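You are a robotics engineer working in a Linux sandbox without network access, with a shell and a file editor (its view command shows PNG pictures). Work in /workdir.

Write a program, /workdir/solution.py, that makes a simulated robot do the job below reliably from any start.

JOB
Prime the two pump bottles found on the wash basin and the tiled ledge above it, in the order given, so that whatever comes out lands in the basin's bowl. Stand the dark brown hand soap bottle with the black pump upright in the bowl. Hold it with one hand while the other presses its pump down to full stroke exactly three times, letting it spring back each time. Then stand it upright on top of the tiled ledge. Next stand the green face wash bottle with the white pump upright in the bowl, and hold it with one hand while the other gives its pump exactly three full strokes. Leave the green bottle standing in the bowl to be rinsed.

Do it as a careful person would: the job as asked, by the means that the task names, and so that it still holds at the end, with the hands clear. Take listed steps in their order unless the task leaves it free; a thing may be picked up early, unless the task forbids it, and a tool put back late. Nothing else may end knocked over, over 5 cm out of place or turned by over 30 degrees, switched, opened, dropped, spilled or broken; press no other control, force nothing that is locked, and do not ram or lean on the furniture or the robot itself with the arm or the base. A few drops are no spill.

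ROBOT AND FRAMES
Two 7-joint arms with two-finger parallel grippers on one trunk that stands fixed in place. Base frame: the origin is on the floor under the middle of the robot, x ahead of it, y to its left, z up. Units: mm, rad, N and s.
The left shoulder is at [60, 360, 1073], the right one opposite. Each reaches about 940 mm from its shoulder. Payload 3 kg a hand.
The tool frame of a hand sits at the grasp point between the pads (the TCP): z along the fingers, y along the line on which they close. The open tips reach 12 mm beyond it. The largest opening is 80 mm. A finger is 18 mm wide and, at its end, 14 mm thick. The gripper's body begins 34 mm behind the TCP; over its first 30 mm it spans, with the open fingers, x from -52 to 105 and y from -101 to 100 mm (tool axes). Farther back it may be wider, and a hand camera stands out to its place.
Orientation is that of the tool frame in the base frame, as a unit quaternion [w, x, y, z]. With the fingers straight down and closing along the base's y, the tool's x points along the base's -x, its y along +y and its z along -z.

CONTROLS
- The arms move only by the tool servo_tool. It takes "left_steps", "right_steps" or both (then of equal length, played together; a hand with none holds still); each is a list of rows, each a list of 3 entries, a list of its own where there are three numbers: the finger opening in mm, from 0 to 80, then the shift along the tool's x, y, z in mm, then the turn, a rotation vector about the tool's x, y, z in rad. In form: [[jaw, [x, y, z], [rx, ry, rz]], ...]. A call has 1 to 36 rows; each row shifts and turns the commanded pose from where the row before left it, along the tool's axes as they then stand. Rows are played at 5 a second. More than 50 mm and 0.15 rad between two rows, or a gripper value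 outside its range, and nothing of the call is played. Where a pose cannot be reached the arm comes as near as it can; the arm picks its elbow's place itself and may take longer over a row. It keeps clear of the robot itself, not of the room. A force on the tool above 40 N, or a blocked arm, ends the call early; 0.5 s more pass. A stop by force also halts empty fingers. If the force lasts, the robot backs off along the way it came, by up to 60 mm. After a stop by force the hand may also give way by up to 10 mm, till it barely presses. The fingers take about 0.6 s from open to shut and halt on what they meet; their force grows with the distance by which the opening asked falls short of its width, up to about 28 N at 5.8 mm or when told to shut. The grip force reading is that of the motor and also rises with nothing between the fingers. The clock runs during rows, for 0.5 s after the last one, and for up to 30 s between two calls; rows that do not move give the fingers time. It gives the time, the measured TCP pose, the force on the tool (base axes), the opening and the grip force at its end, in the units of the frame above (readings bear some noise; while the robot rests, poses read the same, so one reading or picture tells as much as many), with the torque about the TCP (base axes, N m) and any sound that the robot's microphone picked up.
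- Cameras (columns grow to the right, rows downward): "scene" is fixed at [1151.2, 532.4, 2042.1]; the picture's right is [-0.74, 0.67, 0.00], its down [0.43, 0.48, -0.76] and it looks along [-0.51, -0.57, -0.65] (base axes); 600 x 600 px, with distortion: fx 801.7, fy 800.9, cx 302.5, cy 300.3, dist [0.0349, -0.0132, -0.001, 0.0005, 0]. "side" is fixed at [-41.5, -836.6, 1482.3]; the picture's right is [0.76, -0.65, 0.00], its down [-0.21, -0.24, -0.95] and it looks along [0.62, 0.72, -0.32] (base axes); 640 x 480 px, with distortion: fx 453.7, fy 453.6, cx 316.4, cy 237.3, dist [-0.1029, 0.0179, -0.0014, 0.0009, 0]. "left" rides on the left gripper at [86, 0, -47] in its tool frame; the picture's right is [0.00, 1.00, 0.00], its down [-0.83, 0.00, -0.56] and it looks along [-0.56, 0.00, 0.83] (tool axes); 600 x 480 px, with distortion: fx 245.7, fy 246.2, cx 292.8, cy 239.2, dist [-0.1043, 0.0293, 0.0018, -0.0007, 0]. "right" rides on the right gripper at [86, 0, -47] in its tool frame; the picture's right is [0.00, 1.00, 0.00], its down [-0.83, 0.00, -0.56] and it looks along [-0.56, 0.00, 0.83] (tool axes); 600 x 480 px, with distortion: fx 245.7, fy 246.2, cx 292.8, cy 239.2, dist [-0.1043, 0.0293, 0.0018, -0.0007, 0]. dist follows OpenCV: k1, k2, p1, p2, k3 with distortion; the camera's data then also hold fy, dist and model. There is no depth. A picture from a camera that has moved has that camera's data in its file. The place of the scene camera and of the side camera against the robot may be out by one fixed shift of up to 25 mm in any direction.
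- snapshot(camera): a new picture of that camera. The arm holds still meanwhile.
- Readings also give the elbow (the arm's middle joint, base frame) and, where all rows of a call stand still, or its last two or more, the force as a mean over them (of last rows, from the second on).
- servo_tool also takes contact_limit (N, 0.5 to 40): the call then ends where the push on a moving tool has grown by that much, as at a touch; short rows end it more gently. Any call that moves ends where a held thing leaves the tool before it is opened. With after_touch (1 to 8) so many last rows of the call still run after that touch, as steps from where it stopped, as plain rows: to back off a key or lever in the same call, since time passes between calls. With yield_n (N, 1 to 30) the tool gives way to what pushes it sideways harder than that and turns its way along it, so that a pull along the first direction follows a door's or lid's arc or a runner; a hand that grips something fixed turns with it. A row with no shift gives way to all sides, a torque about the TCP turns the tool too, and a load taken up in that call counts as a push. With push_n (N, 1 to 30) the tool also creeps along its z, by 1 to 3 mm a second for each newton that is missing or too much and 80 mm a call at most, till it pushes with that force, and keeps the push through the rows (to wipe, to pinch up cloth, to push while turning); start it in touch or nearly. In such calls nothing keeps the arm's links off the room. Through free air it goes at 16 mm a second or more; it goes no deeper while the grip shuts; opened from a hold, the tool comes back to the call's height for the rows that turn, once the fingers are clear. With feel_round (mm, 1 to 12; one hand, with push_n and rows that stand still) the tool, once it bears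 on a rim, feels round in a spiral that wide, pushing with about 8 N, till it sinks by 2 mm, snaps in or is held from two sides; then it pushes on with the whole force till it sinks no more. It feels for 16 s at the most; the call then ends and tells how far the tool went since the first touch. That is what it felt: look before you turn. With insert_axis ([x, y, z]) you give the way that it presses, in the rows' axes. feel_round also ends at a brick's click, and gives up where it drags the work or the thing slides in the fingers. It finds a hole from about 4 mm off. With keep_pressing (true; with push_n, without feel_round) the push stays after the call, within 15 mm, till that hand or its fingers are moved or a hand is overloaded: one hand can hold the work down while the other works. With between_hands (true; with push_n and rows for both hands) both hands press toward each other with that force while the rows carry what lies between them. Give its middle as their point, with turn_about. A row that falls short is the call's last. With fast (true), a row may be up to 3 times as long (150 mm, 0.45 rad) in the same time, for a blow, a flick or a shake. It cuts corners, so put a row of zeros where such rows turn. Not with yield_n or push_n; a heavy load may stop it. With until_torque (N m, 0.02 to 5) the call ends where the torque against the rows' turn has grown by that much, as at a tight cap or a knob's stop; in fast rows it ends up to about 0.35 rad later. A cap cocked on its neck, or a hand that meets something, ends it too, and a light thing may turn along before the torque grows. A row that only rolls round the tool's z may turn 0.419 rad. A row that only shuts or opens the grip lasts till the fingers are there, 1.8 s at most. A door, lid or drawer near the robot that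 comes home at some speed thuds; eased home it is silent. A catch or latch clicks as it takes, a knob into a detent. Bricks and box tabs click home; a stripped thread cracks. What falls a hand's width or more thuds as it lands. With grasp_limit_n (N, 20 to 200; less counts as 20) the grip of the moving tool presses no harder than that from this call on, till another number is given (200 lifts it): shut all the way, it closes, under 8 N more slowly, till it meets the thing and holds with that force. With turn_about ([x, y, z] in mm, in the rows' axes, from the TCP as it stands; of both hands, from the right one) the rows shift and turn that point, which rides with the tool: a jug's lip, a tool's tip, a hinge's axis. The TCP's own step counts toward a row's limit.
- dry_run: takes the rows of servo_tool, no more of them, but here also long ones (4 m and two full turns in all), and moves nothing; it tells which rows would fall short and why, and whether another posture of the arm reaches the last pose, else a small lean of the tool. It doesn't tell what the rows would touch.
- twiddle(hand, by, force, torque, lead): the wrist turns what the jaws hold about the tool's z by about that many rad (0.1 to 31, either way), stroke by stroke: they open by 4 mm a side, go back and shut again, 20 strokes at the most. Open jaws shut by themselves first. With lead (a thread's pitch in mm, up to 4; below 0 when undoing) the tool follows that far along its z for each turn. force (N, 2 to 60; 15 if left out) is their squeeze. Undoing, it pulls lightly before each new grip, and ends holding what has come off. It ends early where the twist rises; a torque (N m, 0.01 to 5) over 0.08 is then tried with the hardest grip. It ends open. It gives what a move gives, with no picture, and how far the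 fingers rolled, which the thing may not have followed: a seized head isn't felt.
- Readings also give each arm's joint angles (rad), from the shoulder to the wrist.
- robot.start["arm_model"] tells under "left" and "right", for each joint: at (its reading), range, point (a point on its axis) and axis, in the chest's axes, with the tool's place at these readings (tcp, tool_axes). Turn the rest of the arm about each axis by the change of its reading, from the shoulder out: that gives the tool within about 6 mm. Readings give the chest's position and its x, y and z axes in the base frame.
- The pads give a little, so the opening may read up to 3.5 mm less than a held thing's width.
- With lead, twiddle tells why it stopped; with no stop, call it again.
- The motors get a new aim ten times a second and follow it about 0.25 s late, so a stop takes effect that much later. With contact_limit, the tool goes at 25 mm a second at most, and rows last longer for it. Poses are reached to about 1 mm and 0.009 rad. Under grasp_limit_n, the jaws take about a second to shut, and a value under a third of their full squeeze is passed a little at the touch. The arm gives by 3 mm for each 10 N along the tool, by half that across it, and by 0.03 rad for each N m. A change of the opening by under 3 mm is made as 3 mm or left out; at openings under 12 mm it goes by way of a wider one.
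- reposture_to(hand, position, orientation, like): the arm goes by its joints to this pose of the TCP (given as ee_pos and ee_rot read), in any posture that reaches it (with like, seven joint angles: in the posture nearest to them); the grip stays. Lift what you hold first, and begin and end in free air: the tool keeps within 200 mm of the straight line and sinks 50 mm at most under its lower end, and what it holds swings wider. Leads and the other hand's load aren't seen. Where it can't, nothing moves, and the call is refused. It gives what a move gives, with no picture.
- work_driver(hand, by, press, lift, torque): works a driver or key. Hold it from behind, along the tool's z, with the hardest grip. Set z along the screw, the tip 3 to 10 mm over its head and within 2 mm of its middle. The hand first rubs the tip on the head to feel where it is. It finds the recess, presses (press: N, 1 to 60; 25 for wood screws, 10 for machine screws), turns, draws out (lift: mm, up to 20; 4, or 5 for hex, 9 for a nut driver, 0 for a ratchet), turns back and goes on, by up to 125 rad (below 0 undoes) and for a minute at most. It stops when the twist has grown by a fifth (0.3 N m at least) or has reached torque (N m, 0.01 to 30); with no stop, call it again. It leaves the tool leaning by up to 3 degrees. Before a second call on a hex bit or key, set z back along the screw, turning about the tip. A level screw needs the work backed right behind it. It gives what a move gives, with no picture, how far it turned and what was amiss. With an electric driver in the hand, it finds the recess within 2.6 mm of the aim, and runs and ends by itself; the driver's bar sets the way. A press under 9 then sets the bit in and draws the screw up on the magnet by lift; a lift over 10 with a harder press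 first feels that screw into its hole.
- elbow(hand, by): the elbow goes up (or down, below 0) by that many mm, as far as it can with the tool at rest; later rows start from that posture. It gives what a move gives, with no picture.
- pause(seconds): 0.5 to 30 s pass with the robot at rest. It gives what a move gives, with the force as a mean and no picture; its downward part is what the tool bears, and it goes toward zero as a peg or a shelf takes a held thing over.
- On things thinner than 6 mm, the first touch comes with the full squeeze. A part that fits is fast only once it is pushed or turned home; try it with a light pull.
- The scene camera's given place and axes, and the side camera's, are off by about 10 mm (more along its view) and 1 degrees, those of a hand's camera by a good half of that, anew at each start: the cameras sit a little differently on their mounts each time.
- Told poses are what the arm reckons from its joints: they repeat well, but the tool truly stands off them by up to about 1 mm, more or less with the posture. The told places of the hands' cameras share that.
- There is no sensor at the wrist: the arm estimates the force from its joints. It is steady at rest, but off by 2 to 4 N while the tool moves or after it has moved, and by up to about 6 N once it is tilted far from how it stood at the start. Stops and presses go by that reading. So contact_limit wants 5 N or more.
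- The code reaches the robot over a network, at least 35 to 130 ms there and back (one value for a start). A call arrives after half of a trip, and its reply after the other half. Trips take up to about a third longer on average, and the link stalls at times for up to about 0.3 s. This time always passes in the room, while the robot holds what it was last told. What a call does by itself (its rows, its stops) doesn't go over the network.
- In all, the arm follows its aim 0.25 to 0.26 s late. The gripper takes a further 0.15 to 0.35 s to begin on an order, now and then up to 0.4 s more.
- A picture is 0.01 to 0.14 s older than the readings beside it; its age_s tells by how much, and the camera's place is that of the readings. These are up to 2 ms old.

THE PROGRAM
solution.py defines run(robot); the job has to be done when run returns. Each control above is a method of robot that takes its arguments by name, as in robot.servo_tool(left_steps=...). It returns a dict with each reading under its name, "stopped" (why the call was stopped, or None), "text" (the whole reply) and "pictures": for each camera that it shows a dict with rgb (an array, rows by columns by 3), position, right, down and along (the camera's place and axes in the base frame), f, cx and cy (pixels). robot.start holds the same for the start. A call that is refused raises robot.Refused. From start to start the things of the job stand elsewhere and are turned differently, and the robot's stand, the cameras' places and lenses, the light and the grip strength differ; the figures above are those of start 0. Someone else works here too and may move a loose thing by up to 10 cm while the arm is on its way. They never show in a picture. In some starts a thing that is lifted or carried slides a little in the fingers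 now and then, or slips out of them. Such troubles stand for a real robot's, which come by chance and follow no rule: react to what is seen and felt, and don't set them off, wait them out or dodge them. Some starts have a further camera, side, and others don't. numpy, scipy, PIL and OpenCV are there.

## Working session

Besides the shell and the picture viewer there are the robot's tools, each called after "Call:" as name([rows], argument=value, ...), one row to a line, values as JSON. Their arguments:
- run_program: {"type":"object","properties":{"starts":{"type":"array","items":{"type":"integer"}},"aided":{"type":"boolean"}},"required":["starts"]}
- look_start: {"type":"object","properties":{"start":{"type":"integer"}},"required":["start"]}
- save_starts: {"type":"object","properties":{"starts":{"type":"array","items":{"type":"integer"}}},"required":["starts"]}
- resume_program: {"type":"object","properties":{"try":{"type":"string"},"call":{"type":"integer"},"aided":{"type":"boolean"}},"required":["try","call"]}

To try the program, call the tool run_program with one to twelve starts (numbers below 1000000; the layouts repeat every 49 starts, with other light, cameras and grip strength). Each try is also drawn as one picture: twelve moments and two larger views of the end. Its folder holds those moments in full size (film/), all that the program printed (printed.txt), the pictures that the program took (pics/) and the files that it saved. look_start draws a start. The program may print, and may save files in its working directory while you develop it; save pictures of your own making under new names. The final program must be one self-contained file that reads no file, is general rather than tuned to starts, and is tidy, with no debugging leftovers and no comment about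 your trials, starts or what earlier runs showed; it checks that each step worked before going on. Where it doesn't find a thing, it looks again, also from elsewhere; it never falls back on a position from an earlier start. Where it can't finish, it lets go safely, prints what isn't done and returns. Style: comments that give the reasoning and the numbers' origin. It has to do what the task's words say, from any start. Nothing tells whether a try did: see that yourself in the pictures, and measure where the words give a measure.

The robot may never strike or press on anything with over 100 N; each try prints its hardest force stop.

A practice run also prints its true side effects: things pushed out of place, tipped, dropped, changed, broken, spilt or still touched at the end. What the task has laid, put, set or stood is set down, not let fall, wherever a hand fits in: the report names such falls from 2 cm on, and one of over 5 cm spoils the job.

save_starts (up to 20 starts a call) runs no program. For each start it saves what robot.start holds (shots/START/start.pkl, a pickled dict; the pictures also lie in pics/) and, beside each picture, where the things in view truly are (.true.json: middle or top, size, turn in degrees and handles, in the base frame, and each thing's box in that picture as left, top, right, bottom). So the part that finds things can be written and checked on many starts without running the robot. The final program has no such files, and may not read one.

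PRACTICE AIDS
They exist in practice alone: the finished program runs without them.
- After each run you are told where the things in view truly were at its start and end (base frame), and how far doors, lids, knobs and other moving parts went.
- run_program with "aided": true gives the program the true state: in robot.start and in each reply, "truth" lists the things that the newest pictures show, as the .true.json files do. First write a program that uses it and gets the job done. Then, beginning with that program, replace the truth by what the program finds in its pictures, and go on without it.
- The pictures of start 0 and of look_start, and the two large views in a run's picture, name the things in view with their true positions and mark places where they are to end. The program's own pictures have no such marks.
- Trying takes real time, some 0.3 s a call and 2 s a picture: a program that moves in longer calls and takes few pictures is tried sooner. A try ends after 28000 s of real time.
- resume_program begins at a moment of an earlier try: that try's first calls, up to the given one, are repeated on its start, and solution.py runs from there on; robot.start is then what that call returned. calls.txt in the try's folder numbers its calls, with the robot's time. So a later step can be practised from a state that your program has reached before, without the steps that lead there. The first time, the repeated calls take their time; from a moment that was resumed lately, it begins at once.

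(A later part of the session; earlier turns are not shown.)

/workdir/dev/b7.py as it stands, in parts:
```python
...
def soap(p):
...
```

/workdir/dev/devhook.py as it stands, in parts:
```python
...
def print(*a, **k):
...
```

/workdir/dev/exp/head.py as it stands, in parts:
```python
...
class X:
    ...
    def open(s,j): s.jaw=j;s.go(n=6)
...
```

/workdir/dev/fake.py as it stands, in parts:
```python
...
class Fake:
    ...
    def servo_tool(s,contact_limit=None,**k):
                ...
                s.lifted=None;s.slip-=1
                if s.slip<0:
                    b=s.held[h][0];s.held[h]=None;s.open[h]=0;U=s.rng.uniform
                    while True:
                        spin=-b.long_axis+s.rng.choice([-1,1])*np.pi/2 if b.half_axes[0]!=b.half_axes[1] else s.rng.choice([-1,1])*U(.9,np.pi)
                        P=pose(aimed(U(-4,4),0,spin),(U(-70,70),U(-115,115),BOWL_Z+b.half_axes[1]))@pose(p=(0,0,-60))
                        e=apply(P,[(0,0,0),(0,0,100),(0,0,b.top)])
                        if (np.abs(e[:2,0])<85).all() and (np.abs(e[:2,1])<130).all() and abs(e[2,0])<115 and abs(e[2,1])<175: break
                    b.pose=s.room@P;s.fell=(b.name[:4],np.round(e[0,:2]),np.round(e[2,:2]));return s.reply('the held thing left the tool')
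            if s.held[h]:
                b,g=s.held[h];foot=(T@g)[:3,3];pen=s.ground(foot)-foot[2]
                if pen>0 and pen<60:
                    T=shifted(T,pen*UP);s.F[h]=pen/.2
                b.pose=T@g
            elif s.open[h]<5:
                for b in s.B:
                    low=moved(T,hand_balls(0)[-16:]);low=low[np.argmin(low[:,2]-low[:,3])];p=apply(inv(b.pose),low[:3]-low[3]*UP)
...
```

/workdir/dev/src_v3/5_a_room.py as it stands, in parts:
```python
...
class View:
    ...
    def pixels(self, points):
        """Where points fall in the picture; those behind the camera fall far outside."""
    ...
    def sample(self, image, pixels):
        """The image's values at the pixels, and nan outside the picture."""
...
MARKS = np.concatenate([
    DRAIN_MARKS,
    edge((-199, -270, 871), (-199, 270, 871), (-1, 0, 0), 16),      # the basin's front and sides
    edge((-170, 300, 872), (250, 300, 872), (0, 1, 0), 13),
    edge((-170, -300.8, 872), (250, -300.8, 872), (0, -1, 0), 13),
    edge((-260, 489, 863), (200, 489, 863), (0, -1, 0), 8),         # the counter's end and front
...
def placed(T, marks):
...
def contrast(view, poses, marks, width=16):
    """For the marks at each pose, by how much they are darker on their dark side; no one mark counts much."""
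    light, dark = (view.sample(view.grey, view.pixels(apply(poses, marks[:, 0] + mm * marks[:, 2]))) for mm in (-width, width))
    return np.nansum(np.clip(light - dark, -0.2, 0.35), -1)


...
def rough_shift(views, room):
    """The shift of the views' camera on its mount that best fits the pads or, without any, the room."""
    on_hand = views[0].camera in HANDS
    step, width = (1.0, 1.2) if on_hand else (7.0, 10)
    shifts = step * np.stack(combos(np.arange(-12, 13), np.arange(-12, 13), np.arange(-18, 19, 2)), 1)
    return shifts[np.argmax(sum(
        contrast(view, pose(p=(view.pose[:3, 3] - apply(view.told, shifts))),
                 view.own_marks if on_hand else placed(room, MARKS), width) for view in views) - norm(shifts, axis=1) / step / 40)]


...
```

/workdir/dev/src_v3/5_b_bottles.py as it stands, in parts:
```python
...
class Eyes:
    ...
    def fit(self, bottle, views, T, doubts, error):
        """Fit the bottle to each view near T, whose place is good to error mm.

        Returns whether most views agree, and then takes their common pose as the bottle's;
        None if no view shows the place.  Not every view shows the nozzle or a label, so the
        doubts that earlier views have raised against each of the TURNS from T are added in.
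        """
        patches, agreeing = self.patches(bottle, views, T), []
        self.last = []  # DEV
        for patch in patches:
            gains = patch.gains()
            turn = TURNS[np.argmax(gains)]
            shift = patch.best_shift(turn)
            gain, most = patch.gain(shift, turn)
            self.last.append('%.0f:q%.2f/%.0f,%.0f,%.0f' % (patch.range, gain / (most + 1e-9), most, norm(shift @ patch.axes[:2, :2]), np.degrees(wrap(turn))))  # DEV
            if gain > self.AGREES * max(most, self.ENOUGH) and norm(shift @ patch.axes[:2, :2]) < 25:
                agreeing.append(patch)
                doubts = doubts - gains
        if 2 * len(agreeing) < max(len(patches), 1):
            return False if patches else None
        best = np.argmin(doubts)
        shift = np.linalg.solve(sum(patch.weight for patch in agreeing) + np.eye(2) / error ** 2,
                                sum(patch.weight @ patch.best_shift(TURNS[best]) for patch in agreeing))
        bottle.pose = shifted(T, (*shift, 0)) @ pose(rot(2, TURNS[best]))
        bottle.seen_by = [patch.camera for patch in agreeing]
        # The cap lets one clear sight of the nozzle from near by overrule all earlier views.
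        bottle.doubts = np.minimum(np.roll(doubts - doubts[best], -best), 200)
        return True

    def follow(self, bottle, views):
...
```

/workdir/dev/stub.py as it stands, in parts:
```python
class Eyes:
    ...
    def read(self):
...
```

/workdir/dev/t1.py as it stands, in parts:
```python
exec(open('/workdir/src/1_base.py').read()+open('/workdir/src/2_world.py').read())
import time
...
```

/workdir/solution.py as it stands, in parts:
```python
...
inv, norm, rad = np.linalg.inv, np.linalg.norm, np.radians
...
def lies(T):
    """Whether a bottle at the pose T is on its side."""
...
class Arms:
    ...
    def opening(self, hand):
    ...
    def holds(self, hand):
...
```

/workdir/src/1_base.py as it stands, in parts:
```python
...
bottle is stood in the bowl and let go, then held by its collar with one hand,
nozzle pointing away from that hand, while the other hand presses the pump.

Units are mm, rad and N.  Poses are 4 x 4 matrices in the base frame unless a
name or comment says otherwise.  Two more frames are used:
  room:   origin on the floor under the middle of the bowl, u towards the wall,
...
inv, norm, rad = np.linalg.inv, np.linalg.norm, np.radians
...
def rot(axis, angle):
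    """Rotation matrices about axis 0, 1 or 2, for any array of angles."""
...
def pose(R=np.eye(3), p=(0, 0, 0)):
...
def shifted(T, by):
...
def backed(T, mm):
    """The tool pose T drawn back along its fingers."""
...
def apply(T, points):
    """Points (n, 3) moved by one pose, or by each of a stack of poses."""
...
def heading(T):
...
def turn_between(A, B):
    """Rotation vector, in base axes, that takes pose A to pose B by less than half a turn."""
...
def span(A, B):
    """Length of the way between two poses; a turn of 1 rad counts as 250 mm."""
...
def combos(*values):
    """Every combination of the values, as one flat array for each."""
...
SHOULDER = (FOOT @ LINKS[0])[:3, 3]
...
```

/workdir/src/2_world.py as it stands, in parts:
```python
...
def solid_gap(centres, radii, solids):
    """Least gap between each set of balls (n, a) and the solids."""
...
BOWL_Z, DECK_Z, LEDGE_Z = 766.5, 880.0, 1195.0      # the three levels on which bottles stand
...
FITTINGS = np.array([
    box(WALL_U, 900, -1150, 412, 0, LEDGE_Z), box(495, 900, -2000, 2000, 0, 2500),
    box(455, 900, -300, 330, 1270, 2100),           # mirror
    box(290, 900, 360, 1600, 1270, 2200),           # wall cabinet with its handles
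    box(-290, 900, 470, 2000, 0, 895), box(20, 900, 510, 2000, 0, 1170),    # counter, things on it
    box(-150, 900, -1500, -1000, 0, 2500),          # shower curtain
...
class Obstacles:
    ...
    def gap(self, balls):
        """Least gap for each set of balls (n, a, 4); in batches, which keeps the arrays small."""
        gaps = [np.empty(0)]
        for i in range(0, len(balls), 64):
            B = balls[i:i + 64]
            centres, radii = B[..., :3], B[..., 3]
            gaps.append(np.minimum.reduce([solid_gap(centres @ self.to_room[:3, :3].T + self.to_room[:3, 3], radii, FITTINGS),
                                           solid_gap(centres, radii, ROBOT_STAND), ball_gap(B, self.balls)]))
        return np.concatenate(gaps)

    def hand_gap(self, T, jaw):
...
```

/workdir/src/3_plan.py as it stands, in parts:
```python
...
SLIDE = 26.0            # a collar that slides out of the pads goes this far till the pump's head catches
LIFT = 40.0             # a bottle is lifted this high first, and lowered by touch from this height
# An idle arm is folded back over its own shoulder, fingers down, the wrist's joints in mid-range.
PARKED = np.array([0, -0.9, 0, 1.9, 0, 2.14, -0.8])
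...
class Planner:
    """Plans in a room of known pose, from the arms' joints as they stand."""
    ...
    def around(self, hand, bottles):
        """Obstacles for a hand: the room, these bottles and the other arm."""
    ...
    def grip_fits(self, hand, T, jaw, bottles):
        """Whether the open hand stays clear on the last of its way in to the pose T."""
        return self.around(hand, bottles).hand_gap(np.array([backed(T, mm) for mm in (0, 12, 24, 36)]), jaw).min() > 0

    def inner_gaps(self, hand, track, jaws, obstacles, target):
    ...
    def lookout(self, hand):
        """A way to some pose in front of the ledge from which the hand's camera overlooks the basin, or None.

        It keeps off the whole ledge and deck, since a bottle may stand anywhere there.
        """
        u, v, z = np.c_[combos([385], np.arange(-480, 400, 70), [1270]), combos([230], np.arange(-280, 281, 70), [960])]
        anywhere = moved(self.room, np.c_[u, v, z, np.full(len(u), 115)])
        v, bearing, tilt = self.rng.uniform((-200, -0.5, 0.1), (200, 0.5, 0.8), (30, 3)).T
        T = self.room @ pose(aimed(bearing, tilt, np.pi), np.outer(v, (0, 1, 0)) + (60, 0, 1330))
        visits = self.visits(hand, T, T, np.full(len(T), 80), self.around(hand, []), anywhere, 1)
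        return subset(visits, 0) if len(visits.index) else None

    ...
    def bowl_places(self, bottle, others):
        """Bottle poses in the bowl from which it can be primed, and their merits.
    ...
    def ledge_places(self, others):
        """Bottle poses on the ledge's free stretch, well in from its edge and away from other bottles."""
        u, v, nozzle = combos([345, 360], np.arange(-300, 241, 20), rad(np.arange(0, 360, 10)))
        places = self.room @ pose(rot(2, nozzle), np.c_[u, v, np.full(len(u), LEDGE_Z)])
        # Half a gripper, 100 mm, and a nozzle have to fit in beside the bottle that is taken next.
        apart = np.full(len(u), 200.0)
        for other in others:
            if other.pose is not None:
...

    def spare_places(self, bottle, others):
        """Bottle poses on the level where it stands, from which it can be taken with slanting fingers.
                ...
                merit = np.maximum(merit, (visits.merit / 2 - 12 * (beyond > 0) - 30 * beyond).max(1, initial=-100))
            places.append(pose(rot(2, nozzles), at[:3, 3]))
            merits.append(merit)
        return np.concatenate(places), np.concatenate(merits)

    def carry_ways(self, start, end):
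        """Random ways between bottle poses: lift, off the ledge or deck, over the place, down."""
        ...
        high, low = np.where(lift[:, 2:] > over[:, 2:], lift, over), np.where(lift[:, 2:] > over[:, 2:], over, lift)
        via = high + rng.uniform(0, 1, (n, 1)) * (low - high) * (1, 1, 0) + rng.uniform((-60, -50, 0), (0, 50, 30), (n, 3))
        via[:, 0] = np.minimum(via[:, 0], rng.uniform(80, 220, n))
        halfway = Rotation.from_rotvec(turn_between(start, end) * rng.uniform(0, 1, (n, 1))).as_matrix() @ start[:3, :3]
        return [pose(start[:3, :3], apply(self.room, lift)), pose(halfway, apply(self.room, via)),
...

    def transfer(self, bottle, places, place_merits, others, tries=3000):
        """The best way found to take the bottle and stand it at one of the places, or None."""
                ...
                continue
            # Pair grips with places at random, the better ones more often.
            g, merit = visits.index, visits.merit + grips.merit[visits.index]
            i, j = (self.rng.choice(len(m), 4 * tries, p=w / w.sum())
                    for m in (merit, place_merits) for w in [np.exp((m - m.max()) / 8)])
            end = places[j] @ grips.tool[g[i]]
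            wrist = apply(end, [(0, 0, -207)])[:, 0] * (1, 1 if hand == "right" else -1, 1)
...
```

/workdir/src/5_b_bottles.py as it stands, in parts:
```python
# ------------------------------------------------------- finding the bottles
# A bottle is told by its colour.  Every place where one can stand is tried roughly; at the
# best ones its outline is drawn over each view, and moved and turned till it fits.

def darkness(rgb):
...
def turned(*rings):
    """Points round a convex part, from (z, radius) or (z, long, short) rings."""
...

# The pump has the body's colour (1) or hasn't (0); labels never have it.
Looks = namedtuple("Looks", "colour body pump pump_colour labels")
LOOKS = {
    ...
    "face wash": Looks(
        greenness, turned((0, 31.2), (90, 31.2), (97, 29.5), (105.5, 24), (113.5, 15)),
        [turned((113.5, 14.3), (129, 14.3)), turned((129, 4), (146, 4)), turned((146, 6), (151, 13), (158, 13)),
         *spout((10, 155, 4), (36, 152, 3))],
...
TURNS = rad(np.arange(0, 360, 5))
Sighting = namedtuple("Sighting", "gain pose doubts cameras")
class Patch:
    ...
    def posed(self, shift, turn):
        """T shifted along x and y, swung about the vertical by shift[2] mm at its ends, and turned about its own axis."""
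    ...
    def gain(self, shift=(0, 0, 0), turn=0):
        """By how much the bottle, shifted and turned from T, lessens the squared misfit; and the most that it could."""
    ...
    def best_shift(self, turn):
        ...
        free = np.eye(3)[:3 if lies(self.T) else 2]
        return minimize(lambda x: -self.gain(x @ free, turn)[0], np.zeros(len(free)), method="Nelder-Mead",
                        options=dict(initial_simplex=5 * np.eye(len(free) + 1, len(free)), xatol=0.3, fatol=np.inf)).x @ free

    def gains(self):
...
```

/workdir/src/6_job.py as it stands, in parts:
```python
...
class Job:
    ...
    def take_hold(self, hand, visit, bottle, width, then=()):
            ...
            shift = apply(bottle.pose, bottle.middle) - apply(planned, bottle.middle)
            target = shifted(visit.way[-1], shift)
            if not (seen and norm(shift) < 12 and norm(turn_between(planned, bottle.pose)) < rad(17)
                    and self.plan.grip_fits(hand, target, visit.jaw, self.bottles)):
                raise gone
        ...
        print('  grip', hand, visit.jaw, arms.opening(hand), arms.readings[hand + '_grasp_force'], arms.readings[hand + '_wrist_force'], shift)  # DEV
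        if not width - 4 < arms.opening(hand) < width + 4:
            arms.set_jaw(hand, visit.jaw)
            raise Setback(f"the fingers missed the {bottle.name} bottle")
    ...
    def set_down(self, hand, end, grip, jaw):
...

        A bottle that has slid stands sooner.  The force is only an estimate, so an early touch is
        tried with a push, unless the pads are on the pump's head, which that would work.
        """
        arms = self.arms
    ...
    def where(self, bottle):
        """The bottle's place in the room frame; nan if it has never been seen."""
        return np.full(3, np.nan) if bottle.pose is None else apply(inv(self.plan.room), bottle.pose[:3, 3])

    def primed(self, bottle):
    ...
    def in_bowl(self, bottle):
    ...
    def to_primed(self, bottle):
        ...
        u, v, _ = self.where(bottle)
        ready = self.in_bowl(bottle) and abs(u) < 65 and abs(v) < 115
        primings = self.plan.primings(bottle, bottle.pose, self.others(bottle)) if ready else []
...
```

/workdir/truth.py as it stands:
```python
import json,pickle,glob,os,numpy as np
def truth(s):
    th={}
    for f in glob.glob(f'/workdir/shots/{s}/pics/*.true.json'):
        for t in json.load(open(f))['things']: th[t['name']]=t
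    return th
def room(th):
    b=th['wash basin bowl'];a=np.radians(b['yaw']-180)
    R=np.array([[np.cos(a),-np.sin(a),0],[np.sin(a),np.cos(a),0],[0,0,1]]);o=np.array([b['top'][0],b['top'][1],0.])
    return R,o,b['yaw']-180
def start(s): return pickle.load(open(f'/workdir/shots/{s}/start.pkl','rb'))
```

```bash
cd /workdir; sed -i "s/;return s.reply('the held thing left the tool')/;s.cmd[h]=tool_pose(h,s.q[h]);return s.reply('the held thing left the tool')/" dev/fake.py; export OMP_NUM_THREADS=1; cat /tmp/f1.txt | tail -2 | cut -c1-600; (timeout 500 python3 dev/fake.py -v -s 10 > /tmp/f1.txt 2>&1 &) ; timeout 500 python3 dev/fake.py -v 5 | grep -v "push\|stage\|leg\|lifted" | cut -c1-200;  grep -v "push\|stage\|leg\|lifted" /tmp/f1.txt | cut -c1-200; python3 -c "
from truth import *
import numpy as np
t=truth(5);print(t['hand soap bottle'],t['wash basin bowl'])"
```

```text
8 OK t396 cpu126 calls161 gap (4.6, 118) ('face', array([74., 28.]), array([-81.,  68.])) 122 143 127 123 104 99 122 143 off 0.20 ['Setback: the left arm strays from the posture that was foreseen', 'Setback: the right hand stayed 278 mm short: the held thing left the t', 'Setback: the right hand stayed 13 mm short: None', 'SPARE', 'Setback: the right arm strays from the posture that was foreseen', 'SPARE']
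10 OK t332 cpu64 calls138 gap (3.4, 92) ('face', array([ 29., -54.]), array([-35.,  93.])) 119 138 119 111 53 140 off 0.13 ['Setback: the left hand stayed 166 mm short: the held thing left the to', 'Setback: the left hand stayed 17 mm short: None']
  SPARE
-- move hand soap left m62 (207,-172,1012 b10 t-0 top) (212,-150,1012 b5 t-0 top) 19.4
  grip left 58.0 26.6 30 [-0.2 -0.8 -0.3] [0. 0. 0.]
  SPARE
-- move hand soap left m64 (212,-150,1012 b5 t-0 top) (212,-150,1012 b5 t-0 top) 68.4
  grip left 58.0 26.6 30 [-1.4 -0.7 -0.5] [0. 0. 0.]
  SPARE
-- move hand soap right m74 (212,-149,1012 b-15 t-0 top) (213,152,1012 b-35 t-0 top) 109.6
  grip right 58.0 26.6 30 [ 1.1  0.7 -0.7] [0. 0. 0.]
-- move hand soap left m98 (214,148,1014 b55 t40 top) (-29,-57,900 b125 t40 top) 157.0
  grip left 58.0 26.6 30 [0.3 0.8 0.7] [0. 0. 0.]
-- prime left m139 (-30,-52,899 b-95 t10 und) (-30,-55,936 b-85 t90 und) 200.8
  grip left 58 26.6 30 [-0.2  0.8 -0.6] [0. 0. 0.]
-- move hand soap right m130 (-32,-53,900 b-55 t30 top) (358,41,1328 b-30 t30 top) 275.0
  grip right 58.0 26.6 30 [-0.  -0.8 -0.8] [0. 0. 0.]
-- move face wash right m125 (325,-230,1321 b31 t40 top) (-32,-54,893 b-35 t40 top) 320.2
  grip right 58.0 29.0 30 [ 0.1 -1.2  0.6] [0. 0. 0.]
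-- prime left m140 (-29,-52,892 b-105 t10 und) (-30,-55,928 b55 t90 top) 366.4
  grip left 58 29.0 30 [0.2 0.3 0.5] [0. 0. 0.]
5 OK t443 cpu122 calls176 gap (4.7, 48)   off 0 []
-- move hand soap right m119 (203,-126,1013 b63 t20 top) (10,77,900 b90 t20 top) 15.0
  grip right 58.0 26.6 30 [-1.1  0.3 -0.5] [0. 0. 0.]
-- prime right m138 (10,77,899 b90 t10 und) (10,78,937 b-90 t72 top) 61.4
  grip right 58 26.6 30 [0.3 0.1 0.1] [0. 0. 0.]
-- move hand soap right m119 (10,77,899 b90 t10 und) (344,-223,1328 b60 t10 und) 133.4
  grip right 58.0 26.6 30 [ 0.2 -0.4  0.3] [0. 0. 0.]
-- move face wash left m111 (389,122,1321 b-19 t20 top) (-31,-57,892 b60 t20 top) 184.2
  grip left 58.0 29.0 30 [-0.5  1.6  0.1] [0. 0. 0.]
Setback: the left hand stayed 166 mm short: the held thing left the tool
-- move face wash left m63 (-2,22,803 b-92 t56 und) (-38,-5,848 b109 t30 top) 217.1
  grip left 80.0 64 30 [ 1.1 -0.   0.8] [0. 0. 0.]
-- prime left m138 (-39,2,892 b-120 t20 und) (-40,-1,929 b70 t55 und) 258.7
  grip left 58 29.0 30 [ 0.4  0.3 -0.4] [0. 0. 0.]
10 OK t333 cpu63 calls138 gap (6.2, 80) ('face', array([ 29., -54.]), array([-35.,  93.]))  off 0 []
{'name': 'hand soap bottle', 'centre': [427.0, -380.0, 949.0], 'size': [68.0, 49.0, 139.0], 'yaw': -83.0, 'tilt': 0, 'foot_top_z': [880.0, 1019.0]} {'name': 'wash basin bowl', 'top': [400.0, -110.0, 766.0], 'size': [200.0, 300.0], 'yaw': 135.0}
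```

```bash
cd /workdir; grep -h "move\|SPARE\|Setb" runs/014_start201/printed.txt | cut -c1-160; for r in runs/016*; do echo $r $(grep -c "move" $r/trace.txt) $(grep -c SPARE $r/trace.txt); done; diff dev/src_v3/3_plan.py src/3_plan.py | head -120
```

```text
  SPARE
-- move hand soap right m61 (207,-172,1012 b-30 t-0 top) (212,-189,1012 b-25 t-0 top) 21.7
-- move hand soap right m49 (211,-186,1013 b-65 t20 top) (7,-80,900 b-5 t20 top) 94.3
-- move hand soap right m122 (11,-79,900 b-55 t20 top) (358,-18,1328 b-40 t20 top) 237.8
-- move face wash right m119 (323,-229,1321 b-5 t30 top) (-31,-52,892 b-75 t30 top) 292.1
runs/016_start200 3 0
runs/016_start203 4 0
runs/016_start204 3 0
runs/016_start205 3 0
runs/016_start206 3 0
runs/016_start207 4 0
runs/016_start208 3 0
runs/016_start209 4 0
runs/016_start210 3 0
runs/016_start211 4 0
runs/016_start212 3 0
runs/016_start213 3 0
12c12
< SLIDE = 20.0            # a collar that slides out of the pads goes this far till the pump's head catches
---
> SLIDE = 26.0            # a collar that slides out of the pads goes this far till the pump's head catches
17c17
< Grips = namedtuple("Grips", "tool jaw width bearing merit")
---
> Grips = namedtuple("Grips", "tool jaw width merit")
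44,45c44,47
<     The collar is best: it is round and slim, and the bottle hangs upright from it.  Where the
<     nozzle is in the way of that, the body is taken, an oval one across its flat sides.
---
>     The collar is best: it is round and slim, and the bottle hangs upright from it; best of all
>     with one finger under the nozzle, which catches it if it slides.  Where the nozzle is in the
>     way, the body is taken, an oval one across its flat sides.  A fallen bottle is taken from above
>     by its body, near enough to its weight not to swivel.
52a55,57
>     if lies(bottle.pose):
>         down = np.arctan2(-bottle.pose[2, 1], -bottle.pose[2, 0]) + rad(np.arange(-24, 25, 8))
>         kinds = [(down, bottle.shoulder - below, 3, 80, 2 * long, 0) for below in (8, 18)]
60,61c65,66
<         same = np.ones(len(tool))
<         kind = Grips(tool, jaw * same, width * same, bearing, merit + 1.5 * np.minimum(gap, 8) - 4 * tilt)
---
>         same, catch = np.ones(len(tool)), (height > low) & (np.abs(np.sin(bearing)) > 0.85)
>         kind = Grips(tool, jaw * same, width * same, merit + 16 * catch + 1.5 * np.minimum(gap, 8) - 4 * tilt)
287a293
>         A fallen bottle may be stood on any level.
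289,291c295,297
<         level, nozzles = bottle.pose[2, 3], rad(np.arange(0, 360, 10))
<         spots = (combos([345], [-240, -120, 0, 120, 240]) if level > DECK_Z + 50 else
<                  combos([215], [-230, -190, -150, 150]) if level > DECK_Z - 50 else combos([-30], [-80, 0, 80]))
---
>         spots = ([(345, v, LEDGE_Z) for v in (-240, -120, 0, 120, 240)]
>                  + [(215, v, DECK_Z) for v in (-230, -190, -150, 150)] + [(-30, v, BOWL_Z) for v in (-80, 0, 80)])
>         nozzles = rad(np.arange(0, 360, 10))
294,295c300,301
<         for u, v in zip(*spots):
<             at = pose(p=apply(self.room, (u, v, level)))
---
>         for spot in [spot for spot in spots if lies(bottle.pose) or abs(spot[2] - bottle.pose[2, 3]) < 10]:
>             at = pose(p=apply(self.room, spot))
312c318,320
<         lift = np.tile((u - np.clip(u - (360 if z > DECK_Z + 50 else 225), 0, 12), v, z + LIFT), (n, 1))
---
>         # A fallen bottle needs room for its foot to swing down.
>         rise = LIFT + 60 * lies(start)
>         lift = np.tile((u - np.clip(u - (360 if z > DECK_Z + 50 else 225), 0, 12), v, z + rise), (n, 1))
317,319c325,326
<         turn = wrap(heading(end) - heading(start))
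<         halfway = heading(start) + turn * rng.uniform(0, 1, n)
<         return [pose(start[:3, :3], apply(self.room, lift)), pose(rot(2, halfway), apply(self.room, via)),
---
>         halfway = Rotation.from_rotvec(turn_between(start, end) * rng.uniform(0, 1, (n, 1))).as_matrix() @ start[:3, :3]
>         return [pose(start[:3, :3], apply(self.room, lift)), pose(halfway, apply(self.room, via)),
337,338c344,345
<             turn = np.abs(wrap(heading(places[j]) - heading(bottle.pose)))
<             keep = np.nonzero((norm(wrist - SHOULDER, axis=1) < 790) & (turn < 2.4))[0][:2 * tries]
---
>             turn = norm(turn_between(bottle.pose, places[j]), axis=1)
>             keep = np.nonzero((norm(wrist - SHOULDER, axis=1) < 790) & (turn < 2.6))[0][:2 * tries]
```

```bash
cd /workdir; python3 - <<'E'
p='src/3_plan.py';s=open(p).read()
old="""            places.append(pose(rot(2, nozzles), at[:3, 3]))
            merits.append(merit)
        return np.concatenate(places), np.concatenate(merits)

    def carry_ways"""
new="""            turned_there = pose(rot(2, nozzles), at[:3, 3])
            changed = [span(bottle.pose, place) > 70 for place in turned_there]     # less would hardly help
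            places.append(turned_there[changed])
            merits.append(merit[changed])
        return np.concatenate(places), np.concatenate(merits)

    def carry_ways"""
assert old in s;s=s.replace(old,new)
old=s[s.index("        # Half a gripper, 100 mm"):s.index("    def spare_places")]
new='''        # Half a gripper, 100 mm, and a nozzle have to fit in beside the bottle that is taken next;
        # up to 100 mm more are welcome, since someone may shift that bottle meanwhile.
        apart = np.full(len(u), 300.0)
        for other in others:
            if other.pose is not None:
                apart = np.minimum(apart, norm(places[:, :3, 3] - other.pose[:3, 3], axis=1))
        return places[apart > 130], np.interp(apart[apart > 130], (130, 200, 300), (0, 23, 33))

'''
s=s.replace(old,new);open(p,'w').write(s)
E
export OMP_NUM_THREADS=1; (python3 dev/fake.py $(seq 0 2 48) > /tmp/f1.txt 2>&1 &) ; python3 dev/fake.py $(seq 1 2 47) > /tmp/f2.txt 2>&1; sleep 60
```

```text
Still running in the background as job /tmp/bash_jobs.1000/5bd2fa0ff8d0 (pid 7378).
```

```bash
cat /tmp/f1.txt /tmp/f2.txt | sort -n | cut -c1-220; pgrep -fa fake.py | cut -c1-80
```

```text
0 OK t304 cpu59 calls124 gap (9.1, 12)  128 139 116 111 134 off 0.04 []
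1 OK t298 cpu47 calls127 gap (6.0, 64)  123 136 121 102 136 off 0.06 []
2 OK t307 cpu56 calls125 gap (9.6, 81)  109 142 119 113 137 off 0.13 []
3 OK t306 cpu62 calls126 gap (4.7, 12)  118 145 131 123 141 off 0.14 []
4 OK t292 cpu45 calls126 gap (4.8, 71)  101 139 124 108 129 off 0.12 []
5 OK t338 cpu119 calls144 gap (4.3, 12)  58 126 134 129 124 140 off 0.14 ['SPARE', 'Setback: no way was found to take the hand soap bottle', 'SPARE', 'Setback: no way was found to take the hand soap bottle', 'SPARE']
6 OK t313 cpu59 calls125 gap (6.2, 80)  129 144 130 89 136 off 0.12 []
7 OK t293 cpu49 calls124 gap (5.4, 19)  117 137 127 104 138 off 0.14 []
8 OK t310 cpu56 calls126 gap (5.8, 62)  127 141 126 123 140 off 0.16 []
9 OK t302 cpu44 calls123 gap (5.9, 12)  106 136 116 115 130 off 0.17 []
10 OK t300 cpu54 calls124 gap (5.5, 87)  117 135 122 113 137 off 0.16 []
11 OK t297 cpu60 calls125 gap (3.6, 62)  123 144 124 111 141 off 0.24 []
12 OK t300 cpu60 calls127 gap (9.2, 81)  121 139 116 127 132 off 0.06 []
13 OK t313 cpu60 calls124 gap (3.8, 20)  77 142 110 102 141 off 0.14 []
14 OK t305 cpu72 calls126 gap (8.2, 80)  126 143 122 116 131 off 0.15 []
15 OK t342 cpu70 calls143 gap (6.6, 100)  120 143 127 102 127 140 off 0.11 []
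16 OK t307 cpu50 calls130 gap (6.1, 12)  113 138 137 108 124 135 off 0.12 ['Setback: the left arm strays from the posture that was foreseen']
17 OK t290 cpu51 calls125 gap (7.8, 80)  121 135 126 124 136 off 0.09 []
18 OK t311 cpu50 calls124 gap (5.6, 12)  103 145 123 118 143 off 0.11 []
19 OK t311 cpu63 calls123 gap (5.2, 12)  104 143 115 128 140 off 0.14 []
20 OK t287 cpu53 calls125 gap (10.2, 12)  104 133 114 115 131 off 0.12 []
21 OK t308 cpu66 calls125 gap (5.3, 81)  123 139 131 116 139 off 0.07 []
22 OK t316 cpu62 calls126 gap (6.9, 81)  125 144 131 93 141 off 0.13 []
23 OK t301 cpu62 calls123 gap (4.3, 78)  109 142 127 92 136 off 0.11 []
24 OK t312 cpu54 calls131 gap (7.4, 102)  125 138 129 115 129 off 0.16 ['Setback: the left arm strays from the posture that was foreseen']
25 OK t297 cpu62 calls125 gap (3.2, 12)  72 135 130 126 140 off 0.05 []
26 OK t303 cpu41 calls127 gap (8.7, 82)  108 142 129 117 138 off 0.29 []
27 OK t303 cpu63 calls121 gap (7.2, 118)  130 144 121 122 138 off 0.15 []
28 OK t356 cpu75 calls142 gap (6.1, 116)  113 126 135 129 119 134 off 0.17 ['SPARE']
29 OK t288 cpu56 calls124 gap (6.2, 12)  121 144 130 125 139 off 0.10 []
30 OK t336 cpu76 calls145 gap (5.3, 12)  111 116 136 107 124 132 off 0.16 ['SPARE']
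31 OK t302 cpu61 calls123 gap (8.6, 12)  117 136 123 123 130 off 0.09 []
32 OK t301 cpu57 calls126 gap (5.1, 12)  95 145 126 113 139 off 0.14 []
33 OK t293 cpu51 calls124 gap (7.6, 79)  120 135 129 112 131 off 0.16 []
34 OK t310 cpu64 calls125 gap (9.1, 62)  119 136 124 130 138 off 0.11 []
35 OK t305 cpu70 calls126 gap (10.2, 12)  117 145 130 120 139 off 0.12 []
36 OK t310 cpu49 calls127 gap (7.9, 64)  125 138 129 119 134 off 0.11 []
37 OK t301 cpu67 calls123 gap (3.2, 12)  85 140 130 124 145 off 0.06 []
38 OK t301 cpu67 calls125 gap (8.5, 12)  122 146 123 123 143 off 0.16 []
39 OK t307 cpu55 calls127 gap (7.1, 124)  127 145 129 119 137 off 0.07 []
40 OK t312 cpu69 calls125 gap (9.4, 96)  124 142 129 124 135 off 0.08 []
41 OK t299 cpu48 calls126 gap (7.7, 63)  126 133 129 116 133 off 0.16 []
42 OK t332 cpu65 calls143 gap (5.7, 61)  126 140 126 114 127 135 off 0.07 ['SPARE']
43 OK t291 cpu65 calls123 gap (9.1, 12)  128 146 126 127 143 off 0.11 []
44 OK t311 cpu59 calls125 gap (9.5, 12)  121 138 130 121 134 off 0.08 []
45 OK t297 cpu66 calls125 gap (9.7, 30)  127 146 128 125 139 off 0.13 []
46 OK t306 cpu50 calls127 gap (5.5, 12)  90 133 118 117 134 off 0.05 []
47 OK t315 cpu54 calls127 gap (9.4, 99)  121 135 119 115 130 off 0.11 []
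48 OK t317 cpu70 calls129 gap (4.3, 11)  89 132 129 109 112 140 off 0.05 ['Setback: the left arm strays from the posture that was foreseen']
```

```bash
cd /workdir; python3 - <<'E'
p='src/3_plan.py';s=open(p).read()
old="""            i, j = (self.rng.choice(len(m), 4 * tries, p=w / w.sum())
                    for m in (merit, place_merits) for w in [np.exp((m - m.max()) / 8)])
"""
new="""            i, j = self.draw(merit, 4 * tries, floor=0), self.draw(place_merits, 4 * tries, floor=FLOOR)
"""
assert old in s;s=s.replace(old,new)
s=s.replace("    def transfer(self",'''    def draw(self, merits, count, floor):
        weights = np.exp((merits - merits.max()) / 8) + floor
        return self.rng.choice(len(merits), count, p=weights / weights.sum())

    def transfer(self''')
s=s.replace("LIFT = 40.0 ","FLOOR = 0.1\nLIFT = 40.0 ")
open(p,'w').write(s)
E
cat > dev/sp.py <<'E'
"""how often the spare move is found, and the one after it: python3 dev/sp.py floor layout n"""
import sys;A=sys.argv[1:];sys.argv=sys.argv[:1]
exec(open('/workdir/dev/fake.py').read().split("if __name__")[0])
FLOOR=float(A[0]);f=Fake(int(A[1]));rng=np.random.default_rng(1);soap,wash=f.B;P0=soap.pose.copy()
pl=Planner(f.room,lambda h:PARKED,rng);bowl=pl.bowl_places(soap,[wash]);r2=np.random.default_rng(5)
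for k in range(int(A[2])):
    t=time.time();soap.pose=shifted(P0,(*r2.normal(0,3,2),0))@pose(rot(2,r2.normal(0,.12)));out=[round(np.degrees(heading(inv(f.room)@soap.pose)))]
    for n in range(4):
        tr=pl.transfer(soap,*bowl,[wash])
        if tr: out.append('BOWL%.0f'%tr.merit);break
        tr=pl.transfer(soap,*pl.spare_places(soap,[wash]),[wash])
        if not tr: out.append('none');continue
        soap.pose=tr.carry[-1]@inv(tr.tool);P=inv(f.room)@soap.pose;out.append('v%.0f n%.0f m%.0f'%(P[1,3],np.degrees(heading(P)),tr.merit))
    print(out,'%.0f s'%(time.time()-t),flush=True)
E
export OMP_NUM_THREADS=1; (timeout 550 python3 dev/sp.py 0 5 10 > /tmp/f1.txt 2>&1 &) ; timeout 550 python3 dev/sp.py 0.1 5 10 > /tmp/f2.txt 2>&1; sleep 20; cat /tmp/f1.txt; echo; cat /tmp/f2.txt
```

```text
[168, 'v150 n165 m51', 'v150 n125 m111', 'BOWL119'] 20 s
[171, 'none', 'none', 'none', 'v150 n-175 m60'] 33 s
[175, 'BOWL72'] 6 s
[162, 'v-230 n135 m59', 'v150 n145 m96', 'BOWL101'] 20 s
[171, 'none', 'v-230 n145 m52', 'v-150 n155 m47', 'v150 n145 m80'] 29 s
[162, 'v-230 n135 m58', 'v150 n135 m100', 'BOWL115'] 18 s
[165, 'none', 'none', 'v150 n155 m48', 'BOWL94'] 24 s
[166, 'none', 'v150 n155 m54', 'BOWL94'] 18 s

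[168, 'v-150 n-175 m56', 'BOWL90'] 14 s
[171, 'v-230 n145 m53', 'v150 n135 m95', 'BOWL115'] 19 s
[175, 'BOWL72'] 6 s
[162, 'v-230 n145 m60', 'v150 n145 m93', 'BOWL102'] 19 s
[171, 'v-230 n155 m54', 'v150 n145 m92', 'BOWL101'] 19 s
[162, 'v-190 n145 m59', 'v150 n135 m90', 'BOWL115'] 19 s
[165, 'v150 n165 m55', 'v150 n125 m111', 'BOWL119'] 18 s
[166, 'v-230 n145 m53', 'v150 n135 m91', 'BOWL115'] 17 s
[159, 'v150 n145 m72', 'BOWL101'] 13 s
[169, 'v-150 n-175 m54', 'BOWL94'] 12 s
```

```bash
cd /workdir; python3 - <<'E'
def sub(p,old,new):
    s=open(p).read();assert s.count(old)==1,(p,old,s.count(old));open(p,'w').write(s.replace(old,new))
P='src/3_plan.py'
sub(P,"FLOOR = 0.1\n","")
sub(P,"floor=FLOOR)","floor=0.1)")
sub(P,'''    def draw(self, merits, count, floor):
''','''    def draw(self, merits, count, floor):
        """Random indices, those of better merit more often, but none less than floor as often as the best."""
''')
sub(P,"            # Pair grips with places at random, the better ones more often.\n","            # Pair grips with places at random; poor places too, since the good ones may be out of reach.\n")
sub(P,'''        via = high + rng.uniform(0, 1, (n, 1)) * (low - high) * (1, 1, 0) + rng.uniform((-60, -50, 0), (0, 50, 30), (n, 3))
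''','''        via = high + rng.uniform(0, 1, (n, 1)) * (low - high) * (1, 1, 0)
        via += rng.uniform((-60, -50, 0), (0, 50, 30), (n, 3))
''')
sub(P,'''        halfway = Rotation.from_rotvec(turn_between(start, end) * rng.uniform(0, 1, (n, 1))).as_matrix() @ start[:3, :3]
        return [pose(start[:3, :3], apply(self.room, lift)), pose(halfway, apply(self.room, via)),
''','''        part_turn = Rotation.from_rotvec(turn_between(start, end) * rng.uniform(0, 1, (n, 1))).as_matrix()
        return [pose(start[:3, :3], apply(self.room, lift)), pose(part_turn @ start[:3, :3], apply(self.room, via)),
''')
sub(P,'''        return self.around(hand, bottles).hand_gap(np.array([backed(T, mm) for mm in (0, 12, 24, 36)]), jaw).min() > 0
''','''        way_in = np.array([backed(T, mm) for mm in (0, 12, 24, 36)])
        return self.around(hand, bottles).hand_gap(way_in, jaw).min() > 0
''')
sub(P,'''        u, v, z = np.c_[combos([385], np.arange(-480, 400, 70), [1270]), combos([230], np.arange(-280, 281, 70), [960])]
''','''        u, v, z = np.c_[combos([385], np.arange(-480, 400, 70), [LEDGE_Z + 75]),
                        combos([230], np.arange(-280, 281, 70), [DECK_Z + 80])]
''')
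sub(P,'''            keep = np.nonzero((norm(wrist - SHOULDER''','''            # The wrist reaches 790 mm with the elbow still bent; near half a turn its sense would be unsure.
            keep = np.nonzero((norm(wrist - SHOULDER''')
W='src/2_world.py'
sub(W,'''            gaps.append(np.minimum.reduce([solid_gap(centres @ self.to_room[:3, :3].T + self.to_room[:3, 3], radii, FITTINGS),
''','''            gaps.append(np.minimum.reduce([solid_gap(apply(self.to_room, centres), radii, FITTINGS),
''')
sub('src/1_base.py','''nozzle pointing away from that hand, while the other hand presses the pump.
''','''nozzle pointing away from that hand, while the other hand presses the pump.
After every step it looks again, so a bottle that was moved, has slid or has
fallen over is found anew, and is stood up before the job goes on.
''')
R='src/5_a_room.py'
sub(R,'''    light, dark = (view.sample(view.grey, view.pixels(apply(poses, marks[:, 0] + mm * marks[:, 2]))) for mm in (-width, width))
''','''    light, dark = (view.sample(view.grey, view.pixels(apply(poses, marks[:, 0] + mm * marks[:, 2])))
                   for mm in (-width, width))
''')
sub(R,'''    return shifts[np.argmax(sum(
        contrast(view, pose(p=(view.pose[:3, 3] - apply(view.told, shifts))),
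                 view.own_marks if on_hand else placed(room, MARKS), width) for view in views) - norm(shifts, axis=1) / step / 40)]
''','''    scores = sum(contrast(view, pose(p=view.pose[:3, 3] - apply(view.told, shifts)),
                          view.own_marks if on_hand else placed(room, MARKS), width) - norm(shifts, axis=1) / step / 40
                 for view in views)
    return shifts[np.argmax(scores)]
''')
E
git status 2>/dev/null | head -1; python3 build.py final; awk 'length>120{print FILENAME":"FNR": "length": "$0}' solution.py; python3 -m pyflakes solution.py 2>&1 | head
```

```text
final 1598 lines
solution.py:1063: 125:         darkness, turned((0, 32.7, 23.1), (98, 32.7, 23.1), (105, 30.3, 22), (112, 23, 18.3), (118, 13.5)) @ rot(2, rad(28)),
solution.py:1090: 121:     """Poses in which the bottle can stand, 8 mm apart, or lie, 15 mm apart, in the bowl, on the deck or on the ledge."""
solution.py:1143: 122:         """T shifted along x and y, swung about the vertical by shift[2] mm at its ends, and turned about its own axis."""
solution.py:1175: 125:                         options=dict(initial_simplex=5 * np.eye(len(free) + 1, len(free)), xatol=0.3, fatol=np.inf)).x @ free
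solution.py:1235: 125:         return Sighting(total, agreeing[0].posed(shift, TURNS[best]), np.minimum(np.roll(doubts - doubts[best], -best), 200),
python3.13: No module named pyflakes
```

```bash
cd /workdir; python3 - <<'E'
def sub(p,old,new):
    s=open(p).read();assert s.count(old)==1,(p,old,s.count(old));open(p,'w').write(s.replace(old,new))
B='src/5_b_bottles.py'
sub(B,'''        darkness, turned((0, 32.7, 23.1), (98, 32.7, 23.1), (105, 30.3, 22), (112, 23, 18.3), (118, 13.5)) @ rot(2, rad(28)),
''','''        darkness,
        turned((0, 32.7, 23.1), (98, 32.7, 23.1), (105, 30.3, 22), (112, 23, 18.3), (118, 13.5)) @ rot(2, rad(28)),
''')
sub(B,'''        greenness, turned((0, 31.2)''','''        greenness,
        turned((0, 31.2)''')
sub(B,'''# The pump has the body's colour (1) or hasn't (0); labels never have it.
''','''# The bottles' outlines as close pictures show them, in the bottle frame.
# The pump has the body's colour (1) or hasn't (0); labels never have it.
''')
sub(B,'''"""Poses in which the bottle can stand, 8 mm apart, or lie, 15 mm apart, in the bowl, on the deck or on the ledge."""''',
'''"""Poses in which the bottle can stand, 8 mm apart, or lie, 15 mm apart: in the bowl, on deck and ledge."""''')
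sub(B,'''"""T shifted along x and y, swung about the vertical by shift[2] mm at its ends, and turned about its own axis."""''',
'''"""T shifted along x and y, swung round by shift[2] mm at its ends, and turned about its own axis."""''')
sub(B,'''        return minimize(lambda x: -self.gain(x @ free, turn)[0], np.zeros(len(free)), method="Nelder-Mead",
                        options=dict(initial_simplex=5 * np.eye(len(free) + 1, len(free)), xatol=0.3, fatol=np.inf)).x @ free
''','''        options = dict(initial_simplex=5 * np.eye(len(free) + 1, len(free)), xatol=0.3, fatol=np.inf)
        return minimize(lambda x: -self.gain(x @ free, turn)[0], np.zeros(len(free)), method="Nelder-Mead",
                        options=options).x @ free
''')
sub(B,'''        return Sighting(total, agreeing[0].posed(shift, TURNS[best]), np.minimum(np.roll(doubts - doubts[best], -best), 200),
                        [patch.camera for patch in agreeing])
''','''        doubts = np.minimum(np.roll(doubts - doubts[best], -best), 200)
        return Sighting(total, agreeing[0].posed(shift, TURNS[best]), doubts, [patch.camera for patch in agreeing])
''')
sub(B,'''# A bottle is told by its colour.  Every place where one can stand is tried roughly; at the
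# best ones its outline is drawn over each view, and moved and turned till it fits.
''','''# A bottle is told by its colour.  Every pose in which one can stand or lie is tried roughly;
# at the best ones its outline is drawn over each view, and moved and turned till it fits.
''')
J='src/6_job.py'
sub(J,'''            target = shifted(visit.way[-1], shift)
''','''            target = shifted(visit.way[-1], shift)
            # More than the far view's errors means that the bottle was moved, and the plan no longer holds.
''')
sub(J,'''        if not width - 4 < arms.opening(hand) < width + 4:
''','''        # The pads give by up to 3.5 mm.
        if not width - 4 < arms.opening(hand) < width + 4:
''')
sub(J,'''        A bottle that has slid stands sooner.  The force is only an estimate, so an early touch is
        tried with a push, unless the pads are on the pump's head, which that would work.
''','''        A bottle that has slid stands sooner.  The force is an estimate, off by up to 6 N, so a touch
        counts from 8 N, and an early one is tried with a push, unless the pads are on the pump's
        head, which that would work.
''')
sub(J,'''        ready = self.in_bowl(bottle) and abs(u) < 65''','''        # The flat floor reaches to 100 and 150 mm, and the nozzle's tip is some 40 mm off the axis.
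        ready = self.in_bowl(bottle) and abs(u) < 65''')
sub(J,'''        """The bottle's place in the room frame; nan if it has never been seen."""
        return np.full(3, np.nan) if bottle.pose is None else apply(inv(self.plan.room), bottle.pose[:3, 3])
''','''        """Where the bottle stands, in the room frame; nan if it lies or has never been seen."""
        if bottle.pose is None or lies(bottle.pose):
            return np.full(3, np.nan)
        return apply(inv(self.plan.room), bottle.pose[:3, 3])
''')
E
python3 build.py final; awk 'length>120{print FILENAME":"FNR": "length": "$0}' solution.py; python3 build.py dev; cp -r src dev/src_v4; OMP_NUM_THREADS=1 python3 dev/fake.py 7
```

```text
final 1608 lines
dev 1654 lines
7 OK t290 cpu51 calls124 gap (5.4, 19)  117 137 127 110 140 off 0.05 []
```

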